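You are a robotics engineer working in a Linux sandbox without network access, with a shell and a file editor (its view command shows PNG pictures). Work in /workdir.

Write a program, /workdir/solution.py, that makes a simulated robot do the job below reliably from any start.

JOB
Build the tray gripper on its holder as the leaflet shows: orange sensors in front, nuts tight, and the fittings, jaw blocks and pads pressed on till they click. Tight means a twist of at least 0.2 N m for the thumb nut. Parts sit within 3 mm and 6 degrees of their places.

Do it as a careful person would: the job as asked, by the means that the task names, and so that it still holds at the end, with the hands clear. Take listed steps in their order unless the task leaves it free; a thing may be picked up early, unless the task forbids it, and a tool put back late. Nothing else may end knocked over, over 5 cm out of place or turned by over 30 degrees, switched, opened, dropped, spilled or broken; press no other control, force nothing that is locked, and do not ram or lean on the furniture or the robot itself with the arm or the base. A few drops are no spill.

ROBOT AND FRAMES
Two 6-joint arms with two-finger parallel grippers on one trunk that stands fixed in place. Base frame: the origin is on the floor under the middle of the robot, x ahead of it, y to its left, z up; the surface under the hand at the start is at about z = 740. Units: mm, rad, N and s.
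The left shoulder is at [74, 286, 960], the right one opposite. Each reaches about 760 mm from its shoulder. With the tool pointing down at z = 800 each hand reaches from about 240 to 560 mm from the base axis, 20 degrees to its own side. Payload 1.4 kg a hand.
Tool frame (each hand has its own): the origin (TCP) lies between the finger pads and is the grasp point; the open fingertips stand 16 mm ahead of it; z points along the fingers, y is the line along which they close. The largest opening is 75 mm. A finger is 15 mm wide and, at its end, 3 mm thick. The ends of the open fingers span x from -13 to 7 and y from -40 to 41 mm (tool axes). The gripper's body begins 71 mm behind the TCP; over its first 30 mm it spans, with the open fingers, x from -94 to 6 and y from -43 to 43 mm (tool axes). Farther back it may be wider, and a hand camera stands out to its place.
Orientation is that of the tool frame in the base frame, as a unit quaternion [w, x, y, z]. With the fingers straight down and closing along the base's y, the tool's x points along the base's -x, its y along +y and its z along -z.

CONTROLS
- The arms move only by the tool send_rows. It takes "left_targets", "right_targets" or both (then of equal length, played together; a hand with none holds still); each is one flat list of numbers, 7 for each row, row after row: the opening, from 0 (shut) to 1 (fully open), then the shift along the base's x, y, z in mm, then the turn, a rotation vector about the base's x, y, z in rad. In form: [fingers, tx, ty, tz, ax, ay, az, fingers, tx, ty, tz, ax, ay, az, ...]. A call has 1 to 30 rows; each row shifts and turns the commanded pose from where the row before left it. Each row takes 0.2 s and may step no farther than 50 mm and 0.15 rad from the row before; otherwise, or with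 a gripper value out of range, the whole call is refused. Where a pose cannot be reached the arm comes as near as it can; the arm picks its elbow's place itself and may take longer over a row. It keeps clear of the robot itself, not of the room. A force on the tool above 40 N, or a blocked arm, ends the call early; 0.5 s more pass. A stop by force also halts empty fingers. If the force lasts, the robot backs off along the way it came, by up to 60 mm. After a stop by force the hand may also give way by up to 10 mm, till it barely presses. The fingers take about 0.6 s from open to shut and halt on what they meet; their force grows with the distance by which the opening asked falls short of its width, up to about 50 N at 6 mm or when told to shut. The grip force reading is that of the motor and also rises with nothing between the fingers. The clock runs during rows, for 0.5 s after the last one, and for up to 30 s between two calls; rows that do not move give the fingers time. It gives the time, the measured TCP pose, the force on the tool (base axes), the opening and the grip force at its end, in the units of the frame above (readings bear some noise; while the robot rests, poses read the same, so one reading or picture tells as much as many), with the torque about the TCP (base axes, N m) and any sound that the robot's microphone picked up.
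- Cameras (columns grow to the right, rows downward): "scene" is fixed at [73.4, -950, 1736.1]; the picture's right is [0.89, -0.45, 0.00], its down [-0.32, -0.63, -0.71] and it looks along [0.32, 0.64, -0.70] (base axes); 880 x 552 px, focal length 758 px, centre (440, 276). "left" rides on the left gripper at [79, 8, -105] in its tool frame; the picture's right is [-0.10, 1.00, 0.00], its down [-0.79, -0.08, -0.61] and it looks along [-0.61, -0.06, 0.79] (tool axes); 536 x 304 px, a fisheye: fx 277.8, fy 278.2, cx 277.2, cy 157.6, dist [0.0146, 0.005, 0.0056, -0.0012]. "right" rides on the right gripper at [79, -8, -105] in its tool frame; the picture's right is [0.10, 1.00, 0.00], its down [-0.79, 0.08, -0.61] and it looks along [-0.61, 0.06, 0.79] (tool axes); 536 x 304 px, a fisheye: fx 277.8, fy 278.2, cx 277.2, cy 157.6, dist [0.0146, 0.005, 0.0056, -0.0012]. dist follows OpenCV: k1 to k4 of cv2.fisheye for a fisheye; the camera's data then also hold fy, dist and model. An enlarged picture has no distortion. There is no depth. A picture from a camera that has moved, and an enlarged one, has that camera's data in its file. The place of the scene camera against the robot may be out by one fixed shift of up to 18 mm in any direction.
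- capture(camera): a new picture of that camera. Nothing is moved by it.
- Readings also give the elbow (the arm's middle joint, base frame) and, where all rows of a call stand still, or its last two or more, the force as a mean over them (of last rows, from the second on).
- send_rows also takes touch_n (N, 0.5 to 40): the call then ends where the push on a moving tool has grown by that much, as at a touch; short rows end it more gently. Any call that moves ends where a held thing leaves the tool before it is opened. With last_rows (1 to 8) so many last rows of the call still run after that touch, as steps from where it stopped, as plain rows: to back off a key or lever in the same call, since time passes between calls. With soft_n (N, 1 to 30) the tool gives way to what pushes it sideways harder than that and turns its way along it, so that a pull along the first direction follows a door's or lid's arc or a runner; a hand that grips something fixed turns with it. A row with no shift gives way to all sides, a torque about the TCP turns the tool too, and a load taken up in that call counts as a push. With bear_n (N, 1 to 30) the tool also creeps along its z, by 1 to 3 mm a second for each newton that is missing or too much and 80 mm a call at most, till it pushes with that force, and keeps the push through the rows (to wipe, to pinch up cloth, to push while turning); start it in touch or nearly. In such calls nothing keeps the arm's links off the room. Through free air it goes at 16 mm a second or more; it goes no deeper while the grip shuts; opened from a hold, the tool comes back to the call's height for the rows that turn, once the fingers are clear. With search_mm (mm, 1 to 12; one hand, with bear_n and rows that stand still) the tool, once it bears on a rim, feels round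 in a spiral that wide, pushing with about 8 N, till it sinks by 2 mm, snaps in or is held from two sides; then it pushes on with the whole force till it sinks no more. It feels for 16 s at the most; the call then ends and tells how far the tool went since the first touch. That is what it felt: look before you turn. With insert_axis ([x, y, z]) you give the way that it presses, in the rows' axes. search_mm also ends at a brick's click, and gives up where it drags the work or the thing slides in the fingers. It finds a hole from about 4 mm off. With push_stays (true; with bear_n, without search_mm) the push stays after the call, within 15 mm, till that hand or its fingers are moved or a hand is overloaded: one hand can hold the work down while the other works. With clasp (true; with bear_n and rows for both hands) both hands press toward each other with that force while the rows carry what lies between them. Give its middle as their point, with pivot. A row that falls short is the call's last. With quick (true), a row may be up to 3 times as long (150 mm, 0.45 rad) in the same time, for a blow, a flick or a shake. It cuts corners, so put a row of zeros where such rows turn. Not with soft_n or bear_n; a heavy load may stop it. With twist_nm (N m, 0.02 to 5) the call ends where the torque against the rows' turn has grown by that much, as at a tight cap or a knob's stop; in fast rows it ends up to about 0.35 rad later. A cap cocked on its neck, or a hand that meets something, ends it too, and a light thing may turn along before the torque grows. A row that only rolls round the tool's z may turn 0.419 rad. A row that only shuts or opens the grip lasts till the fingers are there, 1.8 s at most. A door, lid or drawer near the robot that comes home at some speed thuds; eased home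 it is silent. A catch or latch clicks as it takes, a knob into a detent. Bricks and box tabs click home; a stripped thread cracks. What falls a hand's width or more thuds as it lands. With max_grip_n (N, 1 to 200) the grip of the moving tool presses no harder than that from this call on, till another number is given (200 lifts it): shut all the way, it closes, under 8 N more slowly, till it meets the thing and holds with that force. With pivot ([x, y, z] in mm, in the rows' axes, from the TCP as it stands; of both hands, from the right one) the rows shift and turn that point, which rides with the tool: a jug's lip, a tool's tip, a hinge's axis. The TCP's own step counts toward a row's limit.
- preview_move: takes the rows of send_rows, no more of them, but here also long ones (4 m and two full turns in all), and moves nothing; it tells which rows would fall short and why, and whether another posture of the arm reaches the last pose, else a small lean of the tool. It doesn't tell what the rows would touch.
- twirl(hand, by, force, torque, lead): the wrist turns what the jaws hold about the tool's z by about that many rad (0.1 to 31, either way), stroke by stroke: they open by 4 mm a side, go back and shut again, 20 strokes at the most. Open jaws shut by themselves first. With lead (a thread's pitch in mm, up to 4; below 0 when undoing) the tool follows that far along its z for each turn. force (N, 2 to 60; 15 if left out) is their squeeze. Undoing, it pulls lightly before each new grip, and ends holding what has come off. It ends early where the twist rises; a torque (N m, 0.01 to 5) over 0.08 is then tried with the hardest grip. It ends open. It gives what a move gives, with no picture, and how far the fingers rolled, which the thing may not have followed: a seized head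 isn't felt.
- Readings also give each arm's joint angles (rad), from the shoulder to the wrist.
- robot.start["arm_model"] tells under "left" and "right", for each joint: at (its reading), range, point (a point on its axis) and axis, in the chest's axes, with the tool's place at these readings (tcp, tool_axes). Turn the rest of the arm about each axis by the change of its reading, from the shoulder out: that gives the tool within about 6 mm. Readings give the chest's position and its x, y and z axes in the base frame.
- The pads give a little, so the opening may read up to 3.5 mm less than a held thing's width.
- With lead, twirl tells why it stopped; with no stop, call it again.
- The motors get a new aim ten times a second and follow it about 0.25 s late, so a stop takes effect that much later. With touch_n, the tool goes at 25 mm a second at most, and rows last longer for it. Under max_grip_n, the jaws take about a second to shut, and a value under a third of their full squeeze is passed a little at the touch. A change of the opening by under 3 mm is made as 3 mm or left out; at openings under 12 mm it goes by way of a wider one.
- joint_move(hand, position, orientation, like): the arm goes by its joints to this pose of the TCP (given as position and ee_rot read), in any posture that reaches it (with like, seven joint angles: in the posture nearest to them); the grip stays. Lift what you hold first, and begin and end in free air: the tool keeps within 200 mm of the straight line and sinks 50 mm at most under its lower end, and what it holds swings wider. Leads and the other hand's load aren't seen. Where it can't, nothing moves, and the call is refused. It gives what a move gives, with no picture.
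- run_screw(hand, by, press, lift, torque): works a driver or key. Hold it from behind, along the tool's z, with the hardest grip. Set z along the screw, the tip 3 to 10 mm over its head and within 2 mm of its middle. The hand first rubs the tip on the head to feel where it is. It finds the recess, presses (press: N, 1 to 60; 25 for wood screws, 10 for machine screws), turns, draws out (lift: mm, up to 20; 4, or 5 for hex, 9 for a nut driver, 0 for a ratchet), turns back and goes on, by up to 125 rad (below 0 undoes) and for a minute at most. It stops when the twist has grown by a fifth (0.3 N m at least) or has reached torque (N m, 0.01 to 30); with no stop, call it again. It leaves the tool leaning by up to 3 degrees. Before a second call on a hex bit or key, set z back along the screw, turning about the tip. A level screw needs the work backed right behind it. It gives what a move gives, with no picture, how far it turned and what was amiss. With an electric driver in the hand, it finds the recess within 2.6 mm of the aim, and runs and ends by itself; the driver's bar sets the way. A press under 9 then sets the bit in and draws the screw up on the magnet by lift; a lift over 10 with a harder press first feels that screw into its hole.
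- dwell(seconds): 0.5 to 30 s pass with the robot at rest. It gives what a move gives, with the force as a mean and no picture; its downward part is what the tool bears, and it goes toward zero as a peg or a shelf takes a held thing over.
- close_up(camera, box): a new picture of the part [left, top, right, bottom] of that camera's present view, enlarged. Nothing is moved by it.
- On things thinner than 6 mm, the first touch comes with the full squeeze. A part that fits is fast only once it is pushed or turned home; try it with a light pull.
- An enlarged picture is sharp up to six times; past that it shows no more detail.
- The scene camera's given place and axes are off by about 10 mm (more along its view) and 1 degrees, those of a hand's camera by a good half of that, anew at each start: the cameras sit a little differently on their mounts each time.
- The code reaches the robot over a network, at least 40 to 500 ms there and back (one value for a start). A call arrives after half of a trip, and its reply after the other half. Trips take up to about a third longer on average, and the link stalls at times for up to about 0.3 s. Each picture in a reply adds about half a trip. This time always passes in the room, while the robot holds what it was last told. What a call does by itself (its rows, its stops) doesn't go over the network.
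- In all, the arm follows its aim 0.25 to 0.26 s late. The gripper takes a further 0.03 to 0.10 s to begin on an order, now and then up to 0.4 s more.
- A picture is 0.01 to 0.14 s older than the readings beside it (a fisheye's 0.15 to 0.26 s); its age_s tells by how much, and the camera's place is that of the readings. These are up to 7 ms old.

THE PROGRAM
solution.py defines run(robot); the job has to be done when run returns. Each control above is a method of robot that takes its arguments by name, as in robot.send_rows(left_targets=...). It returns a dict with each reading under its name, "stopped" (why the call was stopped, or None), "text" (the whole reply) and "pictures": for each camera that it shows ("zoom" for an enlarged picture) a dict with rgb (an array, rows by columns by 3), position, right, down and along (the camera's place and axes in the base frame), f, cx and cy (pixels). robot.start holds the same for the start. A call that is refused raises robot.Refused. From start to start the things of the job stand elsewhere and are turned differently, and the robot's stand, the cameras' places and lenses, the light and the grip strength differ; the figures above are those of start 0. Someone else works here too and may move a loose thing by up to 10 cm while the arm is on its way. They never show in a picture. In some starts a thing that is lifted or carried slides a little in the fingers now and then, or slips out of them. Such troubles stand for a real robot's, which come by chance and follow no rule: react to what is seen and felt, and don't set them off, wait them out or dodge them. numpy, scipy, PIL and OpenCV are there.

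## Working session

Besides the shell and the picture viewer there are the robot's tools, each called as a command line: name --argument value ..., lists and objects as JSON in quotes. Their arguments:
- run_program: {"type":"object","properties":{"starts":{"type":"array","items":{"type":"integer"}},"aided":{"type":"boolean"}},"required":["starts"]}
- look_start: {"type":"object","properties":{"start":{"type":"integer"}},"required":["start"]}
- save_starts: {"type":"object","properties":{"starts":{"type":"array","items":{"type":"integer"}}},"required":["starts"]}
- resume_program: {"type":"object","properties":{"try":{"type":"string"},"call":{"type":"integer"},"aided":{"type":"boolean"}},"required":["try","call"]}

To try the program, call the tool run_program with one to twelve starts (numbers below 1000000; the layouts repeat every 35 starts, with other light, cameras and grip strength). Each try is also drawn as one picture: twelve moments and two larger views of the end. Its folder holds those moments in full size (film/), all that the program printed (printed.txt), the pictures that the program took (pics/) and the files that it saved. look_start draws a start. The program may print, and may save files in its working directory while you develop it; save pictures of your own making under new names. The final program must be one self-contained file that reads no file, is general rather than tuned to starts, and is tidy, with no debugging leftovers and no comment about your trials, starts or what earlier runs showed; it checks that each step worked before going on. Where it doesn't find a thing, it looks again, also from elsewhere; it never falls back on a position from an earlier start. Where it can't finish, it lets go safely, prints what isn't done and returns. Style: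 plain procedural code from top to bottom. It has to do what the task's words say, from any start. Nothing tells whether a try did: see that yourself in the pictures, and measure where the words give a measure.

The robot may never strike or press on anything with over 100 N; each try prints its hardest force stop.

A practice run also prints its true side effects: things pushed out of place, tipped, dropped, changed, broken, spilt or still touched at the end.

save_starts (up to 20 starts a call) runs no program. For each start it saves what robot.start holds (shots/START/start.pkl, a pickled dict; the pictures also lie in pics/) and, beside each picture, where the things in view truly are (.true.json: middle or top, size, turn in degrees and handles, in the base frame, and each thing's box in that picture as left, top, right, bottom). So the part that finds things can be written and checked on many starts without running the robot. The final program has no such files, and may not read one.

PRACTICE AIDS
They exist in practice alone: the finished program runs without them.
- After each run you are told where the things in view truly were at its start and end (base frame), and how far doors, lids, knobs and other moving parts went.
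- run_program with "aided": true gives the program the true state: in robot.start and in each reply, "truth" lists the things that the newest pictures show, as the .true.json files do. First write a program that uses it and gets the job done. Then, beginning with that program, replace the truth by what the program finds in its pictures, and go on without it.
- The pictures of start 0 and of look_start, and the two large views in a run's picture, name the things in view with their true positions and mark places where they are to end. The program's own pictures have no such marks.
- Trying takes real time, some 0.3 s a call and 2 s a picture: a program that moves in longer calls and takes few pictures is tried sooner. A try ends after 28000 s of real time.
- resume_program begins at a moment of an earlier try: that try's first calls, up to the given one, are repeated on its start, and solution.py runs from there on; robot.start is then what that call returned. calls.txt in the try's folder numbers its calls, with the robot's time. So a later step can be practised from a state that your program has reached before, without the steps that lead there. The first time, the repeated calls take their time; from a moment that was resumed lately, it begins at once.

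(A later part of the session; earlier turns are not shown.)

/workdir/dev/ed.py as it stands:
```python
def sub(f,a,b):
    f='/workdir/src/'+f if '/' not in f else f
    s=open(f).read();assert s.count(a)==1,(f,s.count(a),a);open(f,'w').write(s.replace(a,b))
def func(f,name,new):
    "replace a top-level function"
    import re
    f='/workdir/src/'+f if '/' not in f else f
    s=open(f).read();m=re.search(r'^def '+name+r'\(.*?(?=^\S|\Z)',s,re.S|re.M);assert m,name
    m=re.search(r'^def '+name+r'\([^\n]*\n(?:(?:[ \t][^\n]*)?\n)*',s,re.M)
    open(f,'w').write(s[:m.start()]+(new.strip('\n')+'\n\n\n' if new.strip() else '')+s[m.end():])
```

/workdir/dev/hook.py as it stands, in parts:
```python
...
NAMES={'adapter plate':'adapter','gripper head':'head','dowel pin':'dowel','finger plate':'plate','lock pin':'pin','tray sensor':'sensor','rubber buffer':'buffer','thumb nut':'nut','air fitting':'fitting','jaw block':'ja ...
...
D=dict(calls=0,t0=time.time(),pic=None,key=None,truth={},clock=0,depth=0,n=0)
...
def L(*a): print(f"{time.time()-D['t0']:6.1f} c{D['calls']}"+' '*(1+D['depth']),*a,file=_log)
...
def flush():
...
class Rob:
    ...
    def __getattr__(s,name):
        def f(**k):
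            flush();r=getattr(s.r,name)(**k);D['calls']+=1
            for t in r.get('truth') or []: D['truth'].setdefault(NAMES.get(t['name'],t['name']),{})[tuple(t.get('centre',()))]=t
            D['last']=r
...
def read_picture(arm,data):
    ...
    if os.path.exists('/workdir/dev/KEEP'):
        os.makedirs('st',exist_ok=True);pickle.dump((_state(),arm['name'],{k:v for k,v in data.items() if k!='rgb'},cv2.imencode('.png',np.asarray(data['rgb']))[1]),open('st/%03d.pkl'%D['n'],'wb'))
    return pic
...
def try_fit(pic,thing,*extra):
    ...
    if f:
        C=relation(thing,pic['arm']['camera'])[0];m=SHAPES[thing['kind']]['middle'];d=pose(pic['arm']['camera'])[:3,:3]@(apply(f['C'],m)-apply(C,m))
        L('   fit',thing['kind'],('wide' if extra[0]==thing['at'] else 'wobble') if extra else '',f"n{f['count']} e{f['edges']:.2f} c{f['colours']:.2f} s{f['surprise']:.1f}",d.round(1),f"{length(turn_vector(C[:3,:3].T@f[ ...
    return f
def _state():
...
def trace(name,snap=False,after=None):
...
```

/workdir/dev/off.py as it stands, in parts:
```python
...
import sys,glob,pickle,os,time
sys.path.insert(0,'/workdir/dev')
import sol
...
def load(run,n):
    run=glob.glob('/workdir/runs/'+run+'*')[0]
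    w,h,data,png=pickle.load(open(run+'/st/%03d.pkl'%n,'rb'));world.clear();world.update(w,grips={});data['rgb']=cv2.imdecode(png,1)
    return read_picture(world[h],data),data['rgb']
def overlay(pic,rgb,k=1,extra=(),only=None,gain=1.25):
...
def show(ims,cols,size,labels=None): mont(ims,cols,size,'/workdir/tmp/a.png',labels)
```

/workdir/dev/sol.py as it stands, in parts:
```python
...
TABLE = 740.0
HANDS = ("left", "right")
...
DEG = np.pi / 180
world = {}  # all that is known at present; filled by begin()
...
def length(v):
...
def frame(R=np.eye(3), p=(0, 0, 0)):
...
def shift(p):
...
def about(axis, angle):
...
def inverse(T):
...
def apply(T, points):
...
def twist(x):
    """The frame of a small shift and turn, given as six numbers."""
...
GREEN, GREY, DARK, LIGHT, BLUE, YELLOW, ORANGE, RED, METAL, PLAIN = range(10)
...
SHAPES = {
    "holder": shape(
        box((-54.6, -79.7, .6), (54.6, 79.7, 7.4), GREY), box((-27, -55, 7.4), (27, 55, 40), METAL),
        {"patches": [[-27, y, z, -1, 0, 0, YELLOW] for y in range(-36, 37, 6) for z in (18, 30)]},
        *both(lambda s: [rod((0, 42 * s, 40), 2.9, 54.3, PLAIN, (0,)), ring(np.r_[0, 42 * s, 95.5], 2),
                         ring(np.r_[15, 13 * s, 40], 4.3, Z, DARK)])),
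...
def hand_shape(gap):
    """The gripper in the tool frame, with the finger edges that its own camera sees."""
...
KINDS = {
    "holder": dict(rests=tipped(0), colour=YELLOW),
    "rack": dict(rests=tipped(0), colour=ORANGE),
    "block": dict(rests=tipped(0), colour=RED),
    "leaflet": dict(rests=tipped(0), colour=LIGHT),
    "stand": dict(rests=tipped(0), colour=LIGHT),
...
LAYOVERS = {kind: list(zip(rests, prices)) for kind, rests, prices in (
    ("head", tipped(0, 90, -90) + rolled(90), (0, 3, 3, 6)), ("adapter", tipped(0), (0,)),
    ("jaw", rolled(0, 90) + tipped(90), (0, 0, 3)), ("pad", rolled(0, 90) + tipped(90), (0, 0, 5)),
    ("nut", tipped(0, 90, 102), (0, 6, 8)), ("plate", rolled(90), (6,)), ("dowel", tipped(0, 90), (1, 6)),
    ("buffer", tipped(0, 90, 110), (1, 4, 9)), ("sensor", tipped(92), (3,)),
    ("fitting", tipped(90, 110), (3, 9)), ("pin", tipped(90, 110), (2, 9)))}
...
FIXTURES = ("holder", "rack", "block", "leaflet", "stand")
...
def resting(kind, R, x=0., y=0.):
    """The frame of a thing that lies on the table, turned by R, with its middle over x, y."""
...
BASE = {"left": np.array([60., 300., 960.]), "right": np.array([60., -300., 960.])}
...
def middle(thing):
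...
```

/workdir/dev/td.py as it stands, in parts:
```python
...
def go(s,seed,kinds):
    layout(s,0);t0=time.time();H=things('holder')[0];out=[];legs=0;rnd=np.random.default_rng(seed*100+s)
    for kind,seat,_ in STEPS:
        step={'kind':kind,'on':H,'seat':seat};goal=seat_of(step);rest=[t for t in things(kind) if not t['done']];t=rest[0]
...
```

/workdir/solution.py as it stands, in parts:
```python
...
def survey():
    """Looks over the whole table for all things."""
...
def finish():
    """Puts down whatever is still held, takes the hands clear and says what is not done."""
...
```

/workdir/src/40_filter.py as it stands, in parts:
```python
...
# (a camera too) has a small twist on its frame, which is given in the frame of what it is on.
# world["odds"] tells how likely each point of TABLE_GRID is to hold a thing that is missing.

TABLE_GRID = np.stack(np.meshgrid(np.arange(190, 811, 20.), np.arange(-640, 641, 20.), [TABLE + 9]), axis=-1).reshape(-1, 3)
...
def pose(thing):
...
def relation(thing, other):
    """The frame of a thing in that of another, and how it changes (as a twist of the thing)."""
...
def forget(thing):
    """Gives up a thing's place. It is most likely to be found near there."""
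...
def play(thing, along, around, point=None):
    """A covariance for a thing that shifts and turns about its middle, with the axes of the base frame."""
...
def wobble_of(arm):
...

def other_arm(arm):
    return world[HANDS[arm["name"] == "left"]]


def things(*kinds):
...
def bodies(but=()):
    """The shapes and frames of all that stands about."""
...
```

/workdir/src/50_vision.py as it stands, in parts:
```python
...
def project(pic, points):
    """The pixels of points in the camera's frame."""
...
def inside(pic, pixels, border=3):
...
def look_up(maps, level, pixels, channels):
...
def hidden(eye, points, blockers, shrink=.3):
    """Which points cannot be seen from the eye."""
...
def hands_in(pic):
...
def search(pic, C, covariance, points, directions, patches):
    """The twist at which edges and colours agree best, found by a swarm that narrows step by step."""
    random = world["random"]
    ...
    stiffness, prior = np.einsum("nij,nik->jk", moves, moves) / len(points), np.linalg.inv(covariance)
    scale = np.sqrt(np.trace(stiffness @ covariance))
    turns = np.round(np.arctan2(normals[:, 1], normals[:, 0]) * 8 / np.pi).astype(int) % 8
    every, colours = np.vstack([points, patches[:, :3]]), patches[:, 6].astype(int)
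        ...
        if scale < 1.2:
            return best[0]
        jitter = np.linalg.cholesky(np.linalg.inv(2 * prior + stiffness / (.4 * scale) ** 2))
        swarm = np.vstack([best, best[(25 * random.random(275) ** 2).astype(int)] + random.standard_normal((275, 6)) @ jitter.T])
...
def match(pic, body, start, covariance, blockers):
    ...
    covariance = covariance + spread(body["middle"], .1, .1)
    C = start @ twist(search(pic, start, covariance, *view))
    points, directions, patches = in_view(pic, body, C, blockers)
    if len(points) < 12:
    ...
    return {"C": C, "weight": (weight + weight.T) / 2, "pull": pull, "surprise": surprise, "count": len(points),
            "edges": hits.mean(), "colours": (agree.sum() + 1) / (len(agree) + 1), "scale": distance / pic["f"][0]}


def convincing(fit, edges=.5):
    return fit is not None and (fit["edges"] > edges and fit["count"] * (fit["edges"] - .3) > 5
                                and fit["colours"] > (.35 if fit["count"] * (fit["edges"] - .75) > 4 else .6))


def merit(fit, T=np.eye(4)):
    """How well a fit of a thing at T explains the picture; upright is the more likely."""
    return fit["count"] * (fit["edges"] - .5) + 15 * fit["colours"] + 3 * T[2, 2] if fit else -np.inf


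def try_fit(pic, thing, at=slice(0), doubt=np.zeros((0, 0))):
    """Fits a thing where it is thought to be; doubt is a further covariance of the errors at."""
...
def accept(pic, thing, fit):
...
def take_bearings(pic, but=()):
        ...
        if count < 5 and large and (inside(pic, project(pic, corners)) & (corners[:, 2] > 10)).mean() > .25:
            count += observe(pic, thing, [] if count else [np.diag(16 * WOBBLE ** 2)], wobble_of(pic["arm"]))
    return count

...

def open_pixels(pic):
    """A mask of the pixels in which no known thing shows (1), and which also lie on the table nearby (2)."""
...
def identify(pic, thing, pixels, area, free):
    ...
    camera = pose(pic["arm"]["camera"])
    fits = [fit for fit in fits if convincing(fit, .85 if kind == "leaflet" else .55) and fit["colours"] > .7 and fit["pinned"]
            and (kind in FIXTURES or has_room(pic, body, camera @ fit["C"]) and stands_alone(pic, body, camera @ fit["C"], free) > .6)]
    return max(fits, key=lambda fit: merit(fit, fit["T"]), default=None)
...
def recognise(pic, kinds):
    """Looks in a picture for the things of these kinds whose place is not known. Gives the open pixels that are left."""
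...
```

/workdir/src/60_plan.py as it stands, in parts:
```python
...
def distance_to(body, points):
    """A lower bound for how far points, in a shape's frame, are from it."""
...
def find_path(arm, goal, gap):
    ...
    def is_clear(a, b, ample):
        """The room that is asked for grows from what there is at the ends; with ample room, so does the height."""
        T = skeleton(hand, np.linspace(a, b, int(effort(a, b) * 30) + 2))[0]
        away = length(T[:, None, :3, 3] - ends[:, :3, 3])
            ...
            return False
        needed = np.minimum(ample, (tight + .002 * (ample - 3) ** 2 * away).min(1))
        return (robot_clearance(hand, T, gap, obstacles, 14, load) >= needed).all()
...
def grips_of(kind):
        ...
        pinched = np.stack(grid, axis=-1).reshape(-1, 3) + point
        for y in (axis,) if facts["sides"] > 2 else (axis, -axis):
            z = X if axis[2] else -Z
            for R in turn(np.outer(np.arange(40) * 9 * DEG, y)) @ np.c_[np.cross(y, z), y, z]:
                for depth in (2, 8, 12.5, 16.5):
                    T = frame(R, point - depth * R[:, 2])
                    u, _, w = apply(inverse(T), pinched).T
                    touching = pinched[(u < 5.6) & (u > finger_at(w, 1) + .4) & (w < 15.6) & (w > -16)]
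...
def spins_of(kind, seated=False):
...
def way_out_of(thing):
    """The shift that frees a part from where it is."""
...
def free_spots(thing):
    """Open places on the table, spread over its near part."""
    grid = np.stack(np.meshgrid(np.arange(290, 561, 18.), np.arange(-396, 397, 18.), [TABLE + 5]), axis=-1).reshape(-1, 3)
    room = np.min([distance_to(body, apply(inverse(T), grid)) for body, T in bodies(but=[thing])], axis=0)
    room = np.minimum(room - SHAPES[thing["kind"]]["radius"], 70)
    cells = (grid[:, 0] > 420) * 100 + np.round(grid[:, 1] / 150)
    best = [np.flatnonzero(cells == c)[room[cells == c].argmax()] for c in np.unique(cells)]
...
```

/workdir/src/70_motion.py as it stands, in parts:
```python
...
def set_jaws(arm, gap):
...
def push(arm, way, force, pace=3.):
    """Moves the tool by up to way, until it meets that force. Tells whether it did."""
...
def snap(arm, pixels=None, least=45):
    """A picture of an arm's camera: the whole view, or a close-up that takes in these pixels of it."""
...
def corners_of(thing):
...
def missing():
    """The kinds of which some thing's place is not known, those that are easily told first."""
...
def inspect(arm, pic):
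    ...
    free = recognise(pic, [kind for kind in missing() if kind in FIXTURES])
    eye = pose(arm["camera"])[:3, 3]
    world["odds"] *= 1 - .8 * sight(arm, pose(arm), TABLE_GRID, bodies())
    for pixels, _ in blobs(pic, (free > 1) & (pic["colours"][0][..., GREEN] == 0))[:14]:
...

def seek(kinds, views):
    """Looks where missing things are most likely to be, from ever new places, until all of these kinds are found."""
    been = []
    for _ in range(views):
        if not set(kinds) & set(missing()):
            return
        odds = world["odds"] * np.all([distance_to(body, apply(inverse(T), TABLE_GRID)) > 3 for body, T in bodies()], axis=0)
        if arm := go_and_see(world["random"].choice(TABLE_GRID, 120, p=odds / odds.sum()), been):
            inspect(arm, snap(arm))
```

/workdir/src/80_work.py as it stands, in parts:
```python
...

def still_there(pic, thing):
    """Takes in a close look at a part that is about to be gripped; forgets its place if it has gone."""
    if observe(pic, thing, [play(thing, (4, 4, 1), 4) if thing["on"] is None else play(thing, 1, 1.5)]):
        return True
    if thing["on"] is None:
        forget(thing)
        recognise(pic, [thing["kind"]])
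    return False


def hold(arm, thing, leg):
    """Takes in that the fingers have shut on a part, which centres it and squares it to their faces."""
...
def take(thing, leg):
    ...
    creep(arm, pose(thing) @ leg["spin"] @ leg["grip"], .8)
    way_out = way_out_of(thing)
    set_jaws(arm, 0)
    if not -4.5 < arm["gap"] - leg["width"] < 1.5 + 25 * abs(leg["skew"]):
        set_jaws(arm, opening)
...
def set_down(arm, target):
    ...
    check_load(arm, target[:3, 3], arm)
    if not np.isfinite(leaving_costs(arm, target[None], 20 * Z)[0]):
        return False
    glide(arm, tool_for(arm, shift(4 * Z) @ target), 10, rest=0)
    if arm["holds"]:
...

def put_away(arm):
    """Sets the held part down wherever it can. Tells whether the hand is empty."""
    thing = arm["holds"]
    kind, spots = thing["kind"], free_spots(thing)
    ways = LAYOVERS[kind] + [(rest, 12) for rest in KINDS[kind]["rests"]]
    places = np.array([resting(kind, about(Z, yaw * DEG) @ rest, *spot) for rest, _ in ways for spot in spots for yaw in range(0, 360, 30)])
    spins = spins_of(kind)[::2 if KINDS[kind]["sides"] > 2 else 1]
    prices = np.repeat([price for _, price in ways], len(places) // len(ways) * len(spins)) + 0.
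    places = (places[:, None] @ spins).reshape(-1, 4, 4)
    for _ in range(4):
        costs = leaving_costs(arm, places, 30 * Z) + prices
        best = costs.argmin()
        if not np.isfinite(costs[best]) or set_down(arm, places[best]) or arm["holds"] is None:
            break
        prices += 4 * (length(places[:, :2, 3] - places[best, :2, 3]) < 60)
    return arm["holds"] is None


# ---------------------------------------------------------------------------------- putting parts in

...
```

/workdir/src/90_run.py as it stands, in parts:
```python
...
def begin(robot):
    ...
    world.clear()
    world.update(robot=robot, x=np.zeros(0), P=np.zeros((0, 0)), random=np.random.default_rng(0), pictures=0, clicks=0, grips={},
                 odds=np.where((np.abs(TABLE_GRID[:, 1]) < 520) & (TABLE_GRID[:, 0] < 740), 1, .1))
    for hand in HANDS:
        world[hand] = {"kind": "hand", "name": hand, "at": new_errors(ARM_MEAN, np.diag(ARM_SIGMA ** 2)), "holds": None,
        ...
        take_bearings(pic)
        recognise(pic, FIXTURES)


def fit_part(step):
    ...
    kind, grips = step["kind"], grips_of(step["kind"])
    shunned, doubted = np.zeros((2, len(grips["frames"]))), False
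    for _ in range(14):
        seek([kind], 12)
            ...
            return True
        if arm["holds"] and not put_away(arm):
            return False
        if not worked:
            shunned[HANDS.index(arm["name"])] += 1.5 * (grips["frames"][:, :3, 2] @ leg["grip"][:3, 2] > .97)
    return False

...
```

```bash
cd /workdir; cat > /tmp/ed1.py <<'E'
import sys;sys.path.insert(0,'/workdir/dev')
from ed import *
# ---- evidence that grows with the width of the search
sub('50_vision.py','''    """The twist at which edges and colours agree best, found by a swarm that narrows step by step."""''',
'''    """The twist at which edges and colours agree best, found by a swarm that narrows step by step,
    and over how many pixels it was sought."""''')
sub('50_vision.py','    scale = np.sqrt(np.trace(stiffness @ covariance))\n','    scale = reach = np.sqrt(np.trace(stiffness @ covariance))\n')
sub('50_vision.py','            return best[0]\n','            return best[0], reach\n')
sub('50_vision.py','    C = start @ twist(search(pic, start, covariance, *view))\n','    change, reach = search(pic, start, covariance, *view)\n    C = start @ twist(change)\n')
sub('50_vision.py','''"scale": distance / pic["f"][0]}''','''"reach": reach,
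            "scale": distance / pic["f"][0]}''')
func('50_vision.py','convincing','''
def convincing(fit, edges=.5):
    """Whether a fit finds well over that share of its edges: the more so, the wider it was sought.
    Where nearly all edges are there, glare may hide the colours."""
    if fit is None or fit["count"] * (fit["edges"] - .3) < 5:
        return False
    sure = fit["count"] * (fit["edges"] - .75)
    return (fit["count"] * (fit["edges"] - edges) > 2 * np.log2(max(fit["reach"] / 2, 1))
            and (sure > 14 or fit["colours"] > (.35 if sure > 4 else .6)))
''')
func('50_vision.py','observe','''
def observe(pic, thing, doubts=(), at=None, edges=.5):
    """Takes in what a picture shows of a thing, even if its place (or the errors at) changed by one of these covariances."""
    fit, at, change = try_fit(pic, thing), at or thing["at"], 0.
    for doubt in doubts:
        plausible = convincing(fit, edges) and fit["surprise"] < 14
        if plausible and fit["edges"] > .85:
            break
        other = try_fit(pic, thing, at, doubt)
        if convincing(other, edges) and (merit(other) - merit(fit)) / (2 + .04 * other["count"]) > (1 if plausible else -1):
            fit, change = other, doubt
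    if not convincing(fit, edges) or fit["surprise"] > 30:
        return False
    world["P"][at, at] += change
    accept(pic, thing, fit)
    return True
''')
sub('50_vision.py','''wobble_of(pic["arm"]))
    return count''','''wobble_of(pic["arm"]), .63)
    return count''')
sub('50_vision.py','''    fits = [fit for fit in fits if convincing(fit, .85 if kind == "leaflet" else .55) and fit["colours"] > .7 and fit["pinned"]
''','''    fits = [fit for fit in fits if convincing(fit) and fit["edges"] > (.85 if kind == "leaflet" else .72 - world["lenience"])
            and fit["colours"] > .7 and fit["pinned"]
''')
# ---- the table's extent
sub('40_filter.py','''# world["odds"] tells how likely each point of TABLE_GRID is to hold a thing that is missing.
''','''# world["odds"] tells how likely each point of TABLE_GRID is to hold a thing that is missing, and
# world["green"] how much more often than not the table's top was seen there.
''')
sub('40_filter.py','''def other_arm(arm):''','''def within_table(points):
    """How far points are inside the table's edges, seen from above."""
    lines = ConvexHull(TABLE_GRID[world["green"] > 0, :2]).equations
    return -(points[..., :2] @ lines[:, :2].T + lines[:, 2]).max(-1)


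def other_arm(arm):''')
sub('50_vision.py','''def open_pixels(pic):''','''def note_table(pic):
    """Takes in where a whole view shows the table's top."""
    camera, points = pose(pic["arm"]["camera"]), TABLE_GRID * [1, 1, 0] + TABLE * Z
    pixels = project(pic, apply(inverse(camera), points))
    shown = inside(pic, pixels) & (length(points - camera[:3, 3]) < 650) & ~hidden(camera[:3, 3], points, bodies() + hands_in(pic))
    world["green"] += shown * (2 * look_up(pic["colours"], 0, pixels, GREEN) - 1)


def open_pixels(pic):''')
sub('70_motion.py','''    eye = pose(arm["camera"])[:3, 3]
    world["odds"] *=''','''    note_table(pic)
    eye = pose(arm["camera"])[:3, 3]
    world["odds"] *=''')
sub('90_run.py','''clicks=0, grips={},
''','''clicks=0, grips={},
                 lenience=0., green=np.zeros(len(TABLE_GRID)),
''')
sub('90_run.py','''        recognise(pic, FIXTURES)
''','''        recognise(pic, FIXTURES)
        note_table(pic)
''')
sub('60_plan.py','''    grid = np.stack(np.meshgrid(np.arange(290, 561, 18.), np.arange(-396, 397, 18.), [TABLE + 5]), axis=-1).reshape(-1, 3)
    room = np.min([distance_to(body, apply(inverse(T), grid)) for body, T in bodies(but=[thing])], axis=0)
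    room = np.minimum(room - SHAPES[thing["kind"]]["radius"], 70)
''','''    grid = np.stack(np.meshgrid(np.arange(290, 561, 18.), np.arange(-468, 469, 18.), [TABLE + 5]), axis=-1).reshape(-1, 3)
    room = np.min([distance_to(body, apply(inverse(T), grid)) for body, T in bodies(but=[thing])], axis=0)
    room = np.minimum(np.minimum(room, within_table(grid) - 25) - SHAPES[thing["kind"]]["radius"], 70)
''')
sub('60_plan.py','''        """The room that is asked for grows from what there is at the ends; with ample room, so does the height."""
''','''        """The room that is asked for grows from what there is at the ends; with ample room, so does the height,
        and a load stays over the table."""
''')
sub('60_plan.py','''        needed = np.minimum(ample,''','''        if ample > 3 and load is not None and within_table(T[:, :3, 3]).min() < min(50, within_table(ends[:, :3, 3]).min() - 5):
            return False
        needed = np.minimum(ample,''')
# ---- lenience
func('70_motion.py','seek','''
def seek(kinds, views):
    """Looks where missing things are most likely to be, from ever new places and ever less strictly, until all of these kinds are found."""
    been = []
    for _ in range(views):
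        if not set(kinds) & set(missing()):
            return
        odds = world["odds"] * (within_table(TABLE_GRID) > -1)
        odds *= np.all([distance_to(body, apply(inverse(T), TABLE_GRID)) > 3 for body, T in bodies()], axis=0)
        if arm := go_and_see(world["random"].choice(TABLE_GRID, 120, p=odds / odds.sum()), been):
            inspect(arm, snap(arm))
        world["lenience"] = min(world["lenience"] + .02, .14)
''')
sub('90_run.py','''    shunned, doubted = np.zeros((2, len(grips["frames"]))), False
''','''    shunned, doubted, world["lenience"] = np.zeros((2, len(grips["frames"]))), False, 0.
''')
sub('90_run.py','''        if not worked:
''','''        if not worked:
            world["lenience"] = min(world["lenience"] + .02, .14)
''')
func('80_work.py','still_there','''
def still_there(pic, thing):
    """Takes in a close look at a part that is about to be gripped; forgets its place if it has gone."""
    if thing["on"] is not None:
        return observe(pic, thing, [play(thing, 1, 1.5)])
    if observe(pic, thing, [play(thing, (4, 4, 1), 4)], edges=.62 - world["lenience"]):
        return True
    forget(thing)
    recognise(pic, [thing["kind"]])
    return False
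''')
# ---- grips by the corners of the fingertips
sub('60_plan.py','''        for y in (axis,) if facts["sides"] > 2 else (axis, -axis):
''','''        anchors = [depth * Z for depth in (2, 8, 12.5, 16.5)] + [(x, 0, 15.3) for x in (-5, 5) if 2 in halves]
        for y in (axis,) if facts["sides"] > 2 else (axis, -axis):
''')
sub('60_plan.py','''                for depth in (2, 8, 12.5, 16.5):
                    T = frame(R, point - depth * R[:, 2])
''','''                for anchor in anchors:
                    T = frame(R, point - R @ anchor)
''')
sub('80_work.py','''    way_out = way_out_of(thing)
    set_jaws(arm, 0)
''','''    if corners_of(thing)[:, 2].max() < TABLE + 6:
        push(arm, -5 * Z, 3, 1.5)
    way_out = way_out_of(thing)
    set_jaws(arm, 0)
''')
func('80_work.py','put_away','''
def put_away(arm):
    """Sets the held part down wherever it can; if need be in any attitude, and from a little above. Tells whether the hand is empty."""
    thing = arm["holds"]
    kind, spots = thing["kind"], free_spots(thing)
    ways = LAYOVERS[kind] + [(rest, 12) for rest in KINDS[kind]["rests"]]
    ways += [(about(Y, tilt * DEG) @ relation(thing, arm)[0], 20) for tilt in (175, 155)]
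    places = np.array([resting(kind, about(Z, yaw * DEG) @ rest, *spot) for rest, _ in ways for spot in spots for yaw in range(0, 360, 30)])
    spins = spins_of(kind)[::2 if KINDS[kind]["sides"] > 2 else 1]
    prices = np.repeat([price for _, price in ways], len(places) // len(ways) * len(spins)) + 0.
    places = (places[:, None] @ spins).reshape(-1, 4, 4)
    for height in (0, 0, 0, 6, 6, 14):
        costs = leaving_costs(arm, shift(height * Z) @ places, 30 * Z) + prices
        best = costs.argmin()
        if np.isfinite(costs[best]) and set_down(arm, shift(height * Z) @ places[best]) or arm["holds"] is None:
            break
        prices += 4 * (length(places[:, :2, 3] - places[best, :2, 3]) < 60)
    return arm["holds"] is None
''')
sub('80_work.py','''    if not np.isfinite(leaving_costs(arm, target[None], 20 * Z)[0]):
        return False
''','''    if arm["holds"] is None or not np.isfinite(leaving_costs(arm, target[None], 20 * Z)[0]):
        return False
''')
E
python3 /tmp/ed1.py; grep -n "convincing(" src/*.py; python3 build.py
python3 - <<'E'
import sys;sys.path.insert(0,'/workdir/dev')
from ed import *
sub('/workdir/dev/tp.py',"rnd=np.random.default_rng(seed*100+s)\n","rnd=np.random.default_rng(seed*100+s);world.update(lenience=0.,green=1.*(TABLE_GRID[:,0]>pose(things('holder')[0])[0,3]-225))\n")
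sub('/workdir/dev/off.py',"data['rgb']=cv2.imdecode(png,1)\n","data['rgb']=cv2.imdecode(png,1);world.setdefault('lenience',0.);world.setdefault('green',np.ones(len(TABLE_GRID)))\n")
E
cd dev;  export OMP_NUM_THREADS=1; (timeout 550 python3 td.py "[3,4,5,6]" 1 save > /tmp/o1 & timeout 550 python3 td.py "[7,8,9,10,11]" 1 save > /tmp/o2; wait); cat /tmp/o1 /tmp/o2
```

```text
src/50_vision.py:234:def convincing(fit, edges=.5):
src/50_vision.py:264:        plausible = convincing(fit, edges) and fit["surprise"] < 14
src/50_vision.py:268:        if convincing(other, edges) and (merit(other) - merit(fit)) / (2 + .04 * other["count"]) > (1 if plausible else -1):
src/50_vision.py:270:    if not convincing(fit, edges) or fit["surprise"] > 30:
src/50_vision.py:283:    if not convincing(fit, .6):
src/50_vision.py:436:    fits = [fit for fit in fits if convincing(fit) and fit["edges"] > (.85 if kind == "leaflet" else .72 - world["lenience"])
2130 lines
3 1 [429.  45.] 15s legs 30: 
      dowel [ 591. -166.] tilt90 room24 r[25 w8 t31s15>t27s0 sl2 sk0] r[9 w8 t36s0>t-54s0]
      plate [496. -69.] tilt90 room2 NONE
4 1 [423. -70.] 24s legs 29: 
      buffer [ 464. -186.] tilt75 room17 NONE
      sensor [ 404. -160.] tilt76 room5 NONE
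      plate [ 408. -210.] tilt90 room3 NONE
      plate [ 441. -198.] tilt90 room14 NONE
5 1 [535.  92.] 13s legs 28: 
      plate [525. -37.] tilt90 room15 NONE
      plate [587. -30.] tilt90 room9 NONE
6 1 [488.  93.] 17s legs 28: 
      plate [533. -23.] tilt90 room3 NONE
      plate [589.  50.] tilt90 room12 NONE
7 1 [428.  -9.] 19s legs 26: 
      buffer [504. -13.] tilt180 room14 NONE
      plate [ 444. -142.] tilt90 room3 NONE
      plate [ 451. -140.] tilt90 room12 NONE
8 1 [430. -56.] 15s legs 32: 
      plate [ 432. -182.] tilt90 room12 NONE
9 1 [429.   4.] 28s legs 33: 
      plate [ 531. -105.] tilt90 room2 NONE
      plate [ 489. -123.] tilt90 room2 NONE
10 1 [424.   1.] 14s legs 24: 
      plate [ 451. -134.] tilt90 room5 NONE
      plate [ 512. -111.] tilt90 room1 NONE
11 1 [486.  53.] 16s legs 29: 
      plate [495. -87.] tilt90 room3 NONE
      plate [571. -62.] tilt90 room2 NONE
      pin [533. -37.] tilt180 room4 NONE
```

```bash
cd /workdir; cat >> dev/off.py <<'E'
def topview(mark=None,tools=(),c=None,r=260,k=1.2):
    c=(middle(mark) if c is None else c)[:2];n=int(2*r*k);im=np.full((n,n,3),(120,150,110),np.uint8);px=lambda p:np.c_[(c[1]-p[:,1]+r)*k,(c[0]-p[:,0]+r)*k].astype(np.int32)
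    S=[(apply(pose(t),s),t is mark) for t in things() for s in SHAPES[t['kind']]['solids']]
    for p,m in sorted(S,key=lambda s:s[0][:,2].max()):
        h=cv2.convexHull(px(p));v=int(min(255,60+(p[:,2].max()-TABLE)*1.6));cv2.fillConvexPoly(im,h,(0,0,255) if m else (v,v,v));cv2.polylines(im,[h],True,(0,0,0))
    for T,g in tools:
        for s in hand_shape(g)['solids']: cv2.polylines(im,[cv2.convexHull(px(apply(T,s)))],True,(255,0,0))
    for h in HANDS: cv2.circle(im,tuple(int(v) for v in px(BASE[h][None])[0]),int(490*k),(0,255,255))
    return im
E
cat > /tmp/b5.py <<'E'
import sys; sys.path.insert(0,'/workdir/dev')
from off import *
ims=[]
for a in sys.argv[1:]:
    w,step=pickle.load(open(f'/tmp/td_{a}.pkl','rb'));world.clear();world.update(w,grips={});k=step['kind']
    t=[t for t in things(k) if not t['done']][0];ims.append(topview(t,r=220))
show(ims,4,400,sys.argv[1:])
E
python3 /tmp/b5.py 3_1_plate2 4_1_buffer2 4_1_sensor2 4_1_plate2 4_1_plate1 5_1_plate2 5_1_plate1 6_1_plate1 7_1_plate1 8_1_plate2 9_1_plate2 11_1_pin1
```

```text
(no output)
```

View /workdir/tmp/a.png

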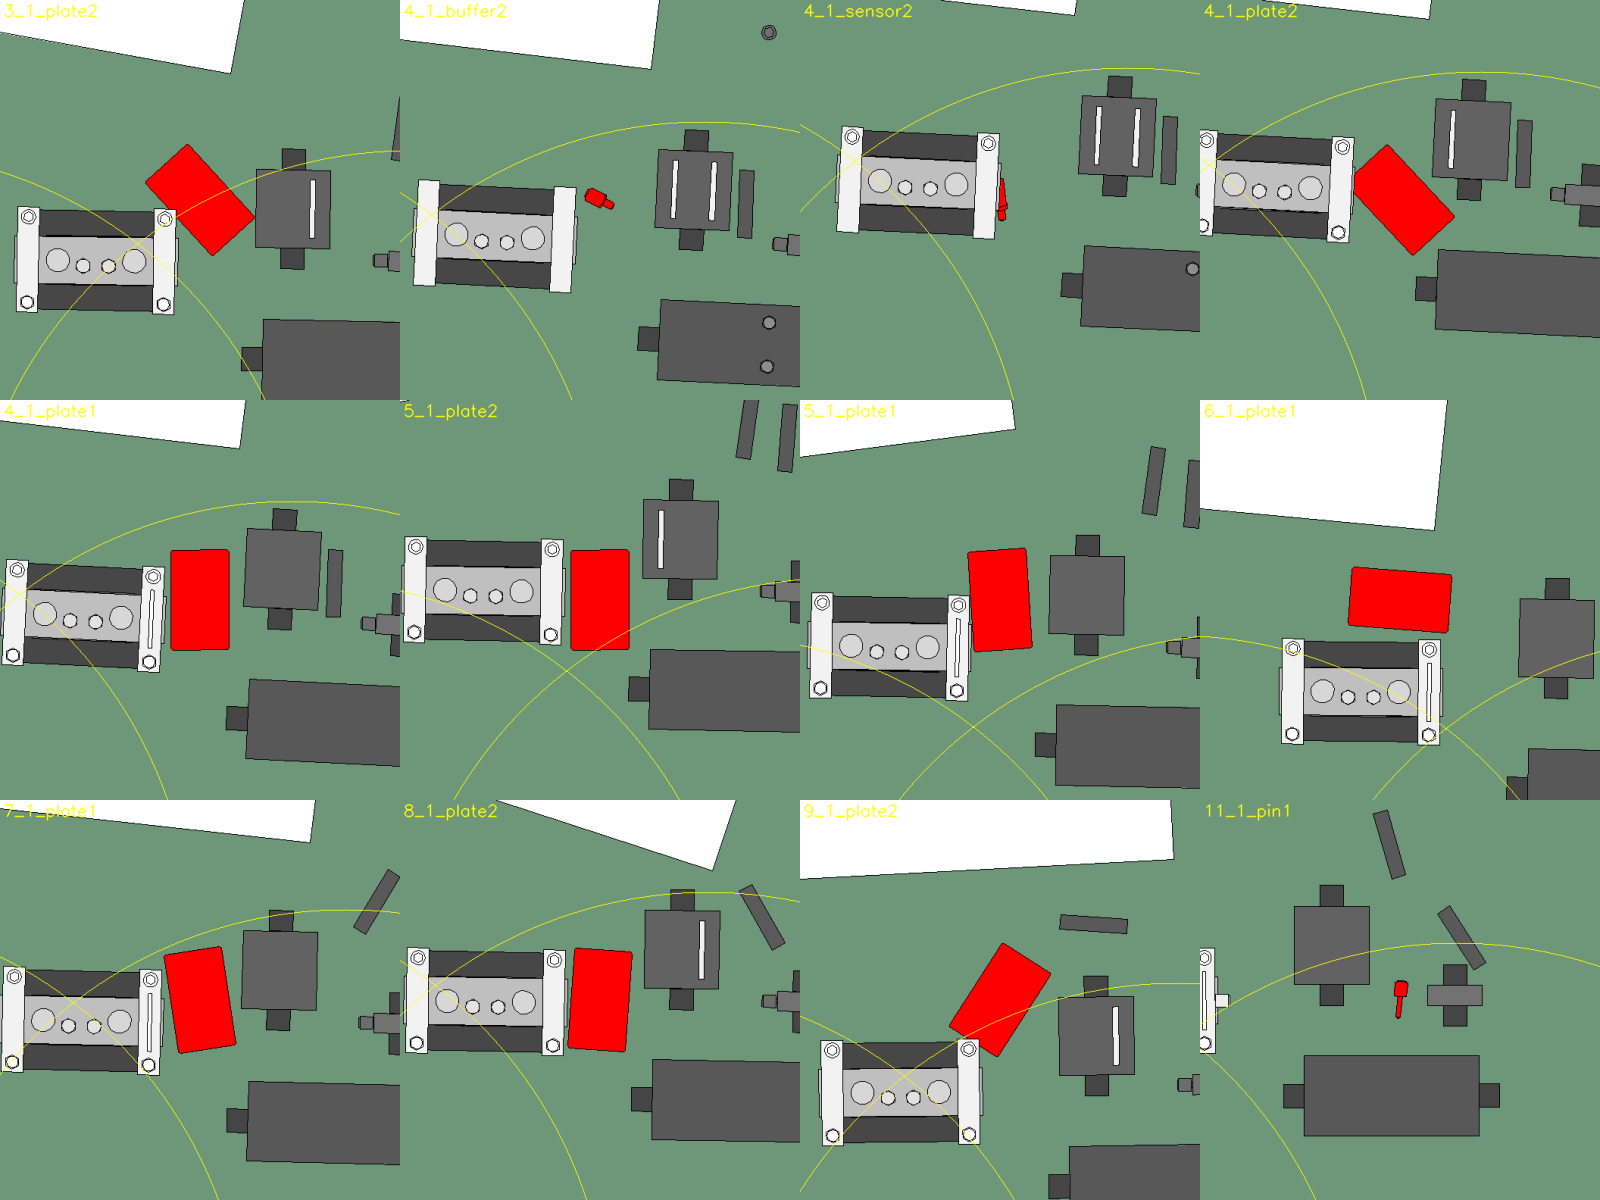

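```bash
cd /workdir
python3 - <<'E'
import sys;sys.path.insert(0,'/workdir/dev')
from ed import *
sub('/workdir/dev/hook.py',"flush();r=getattr(s.r,name)(**k);D['calls']+=1\n","flush();r=D['via'](s.r,name,k) if 'via' in D else getattr(s.r,name)(**k);D['calls']+=1\n            if 'pictures' in r and r['pictures']: D['shown']=r.get('truth')\n")
sub('/workdir/dev/hook.py',"pickle.dump((_state(),arm['name'],{k:v for k,v in data.items() if k!='rgb'},","pickle.dump((_state(),arm['name'],{**{k:v for k,v in data.items() if k!='rgb'},'truth':D.get('shown')},")
sub('/workdir/dev/hook.py',"s{f['surprise']:.1f}\"","s{f['surprise']:.1f} r{f['reach']:.0f}\"")
sub('/workdir/dev/off.py',"world.setdefault('lenience',0.);","world['truth']=data.get('truth');world.setdefault('lenience',0.);")
E
cat > dev/e3.py <<'E'
# drop test: every part is let fall once on its way
RND=np.random.default_rng(int(time.time()*1000)%100000)
DROP=globals().get('DROP',KINDS)
def _via(r,name,k):
    if name=='send_rows' and D.get('drop') is not None:
        key=[a for a in k if 'targets' in a][0];arm=world[key.split('_')[0]];rows=np.reshape(k[key],(-1,7)).copy()
        if arm['holds']:
            way=np.cumsum(length(rows[:,1:4]))
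            if way[-1]<D['drop']: D['drop']-=way[-1]
            else:
                i=int(np.argmax(way>=D['drop']));D['drop']=None;rows=rows[:i+3];rows[i+1 if i+1<len(rows) else i:,0]=min((arm['width']+5)/75,1)
                r.send_rows(**{key:rows.ravel().tolist()});D['calls']+=1
                out=r.send_rows(**{key:[0.]*7});out['stopped']='DROPPED';return out
    return getattr(r,name)(**k)
D['via']=_via
_hold=hold
def hold(arm,thing,leg):
    _hold(arm,thing,leg)
    if D.pop('arm',None):
        far=length(leg['target'][:3,3]-pose(thing)[:3,3])+30
        while (d:=RND.exponential(170)+10)>far: pass
        D['drop']=d;L('WILL DROP after',round(d),'of',round(far))
_insp=inspect
def inspect(arm,pic):
    _insp(arm,pic);k=D.get('kind')
    if k in missing() and D['extra']<3:
        D['extra']+=1;L('EXTRA');c=project(arm['lens'],apply(inverse(pose(arm['camera'])),TABLE_GRID[world['odds0'].argmax()]))
        snap(arm);tr=[t for t in D['shown'] or [] if NAMES.get(t['name'])==k and 'box' in t]
        snap(arm,np.array([c-150,c+150]))
        tr=[t for t in tr if all(length(middle(o)-t['centre'])>25 for o in things(k))]
        for t in tr[:1]:
            L('TRUE',t);snap(arm,np.reshape(t['box'],(2,2))+[[-10,-10],[10,10]],70)
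_fg=forget
def forget(t): _fg(t);world['odds0']=world['odds'].copy()
_seek=seek
def seek(kinds,views): _seek(kinds,min(views,globals().get('VIEWS',4)))
_tk=take
def take(*a):
    D['tries']+=1
    if D['tries']>globals().get('TRIES',7): raise StopIteration
    return _tk(*a)
def tighten(thing,step): return True
_fp=fit_part
def fit_part(step):
    k=step['kind'];D.update(arm=k in DROP,drop=None,kind=k,extra=0,tries=0);world['odds0']=world['odds'].copy()
    try: ok=_fp(step)
    except StopIteration: ok=False
    D['kind']=None
    for h in HANDS:
        if world[h]['holds']: put_away(world[h])
    if not ok:
        bad=[t for t in world['things'] if t['kind']==k and not t['done']];bad=min(bad,key=lambda t:(t['known'],-t.get('seen',0)))
        bad['done']=True
        if not bad['known']: world['things']=[t for t in world['things'] if t is not bad]
    print(k,'ok' if ok else 'FAILED');return ok
def main():
    survey()
    for step in world['steps']:
        below=[s for s in world['steps'] if s['kind']==step['under']]
        under=min(below,key=lambda s:length(s['place'][:3,3]-step['place'][:3,3]),default=None)
        if step['kind'] in globals().get('SKIP',()) or under and under['part'] is None: continue
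        step['on']=under['part'] if under else things('holder')[0];step['seat']=inverse(under['place'])@step['place'] if under else step['place']
        if not fit_part(step) and step['kind'] in('adapter','head'): break
    finish()
E
cat dev/sm.py | head -40; python3 build.py dev/hook.py dev/e3.py; python3 -c "import ast;ast.parse(open('solution.py').read())"; ls dev/KEEP; cd dev; cat tv.py | head -30
```

```text
# one line per step: python3 dev/sm.py RUN... 
import sys,glob,re
for run in sys.argv[1:]:
  for d in sorted(glob.glob('/workdir/runs/'+run+'*')):
    print('==',d.split('/')[-1]);out='';t0=0;pic=0;bad=False;kind=''
    for l in open(d+'/log.txt'):
        w=l.split()
        if len(w)<4 or not w[1].startswith('c'):
            if 'Error' in l: out+=' !!'+l.strip()
            continue
        if w[2]=='PIC': pic=w[3]
        if 'heard' in l and w[2].startswith('send'): out+=' <'+re.search(r"'heard': '([^']*)",l).group(1)+'>'
        if 'heard' in l and w[2]=='TEXT' and 'heard: snap' not in l: out+=' <T '+l.split('heard')[1][:25].strip()+'>'
        if 'search_mm' in l: out+=' FEEL'
        if w[2].startswith('send') and re.search(r'row \d+:|stopped',l) and 'TOUCH' not in l and 'search_mm' not in l and 'twist_nm' not in l: out+=' STOP('+w[1]+' '+l.split('gap')[1][10:70].strip()+')'
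        if w[2]=='>':
            if w[3]=='fit_part': kind=w[4];t0=float(w[0]);out=f'{w[4]} {w[1]} p{pic}:'
            if w[3] in('forget','put_away','press_on_top','go_and_see'): out+=' '+w[3].upper()+('('+w[4]+' '+w[1]+')' if w[3]=='forget' else '')
        if w[2]=='<':
            f,r=w[3],w[4] if len(w)>4 else ''
            if f=='next_leg': out+=' NONE' if r=='None' else ' ['+re.sub(r'.*cost(\S+) (\w)\w* w\S+ sl(\S+) sk(\S+) (\S+) (final)?.*',lambda m:f"{m[2]} {m[5]}{' sl'+m[3] if m[3]!='0' else ''}{' sk'+m[4] if m[4]!='0' else ''}{'' if m[6] else ' LAY'}",l.strip())+']'
            elif f=='lean_in': out+=' L'+r[:4]
            elif f=='push_in': out+=' p'+r[:4]
            elif f=='find_on_seat': out+=' @'+re.sub(r'\s+',' ',l.split(r,1)[1].strip()).replace('[ ','[').replace(' yaw',' y').replace(' tilt',' t')+('' if r=='True' else ' NOTSEEN')
            elif f=='settle' and kind: out+=' FOUND'
            elif f=='survey': print('survey',w[0],'p',pic,out);out=''
            elif f=='fit_part': print(out,'' if r=='True' else 'FAILED',f'{float(w[0])-t0:.0f}s');out=''
            elif r in('False','None') and f not in('forget','settle','press_on_top','fit_part'): out+=f' !{f}({w[1]})'
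        if w[2]=='missing': print(out,l.split(None,2)[2].strip(),w[0]+'s')
2308 lines
dev/KEEP
# offline test: start pictures
import sys,time,pickle,json,types
import sol
from sol import *
from mont import mont
NAMES={'adapter plate':'adapter','gripper head':'head','dowel pin':'dowel','finger plate':'plate','lock pin':'pin','tray sensor':'sensor','rubber buffer':'buffer','thumb nut':'nut','air fitting':'fitting','jaw block':'jaw','finger pad':'pad'}
def overlay(pic,rgb,k=1,free=None):
    im=cv2.resize(cv2.convertScaleAbs(rgb[...,::-1].copy(),alpha=1.3),None,fx=k,fy=k,interpolation=cv2.INTER_CUBIC)
    if free is not None: im[cv2.resize(free,None,fx=k,fy=k,interpolation=0)==0,0]+=40
    for t in things()+[pic['arm']]:
        body=pic['hand'] if t['kind']=='hand' else SHAPES[t['kind']]
        C=relation(t,pic['arm']['camera'])[0];p,d,_=in_view(pic,body,C,bodies(but=[t]))
        col=(0,0,255) if t.get('seen')==world['pictures'] else (0,255,255)
        for a in project(pic,apply(C,p)): cv2.circle(im,tuple(int(v) for v in ((a+.5)*k-.5)*16),10,col,-1,cv2.LINE_AA,4)
    return im
if __name__=='__main__':
    ims=[]
    for s in eval(sys.argv[1]):
        st=pickle.load(open(f'/workdir/shots/{s}/start.pkl','rb'));begin(types.SimpleNamespace(start=st));t0=time.time()
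        for h in HANDS:
            world['pictures']+=1
            pic=read_picture(world[h],st['pictures'][h]);ok=observe_fingers(pic);take_bearings(pic)
            free=recognise(pic,FIXTURES+('head','adapter','jaw','nut','pad'));ims.append(overlay(pic,st['pictures'][h]['rgb'],1.25,free))
            print(s,h,ok,np.round(world['x'][world[h]['camera']['at']][:3],1),end=' ')
        print(round(time.time()-t0,1),[(t['kind'],*np.round(pose(t)[:2,3]).astype(int).tolist(),round(np.arctan2(pose(t)[1,0],pose(t)[0,0])/DEG)) for t in things() if t['on'] is None])
    mont(ims,3,670,'/workdir/tmp/a.png')
```

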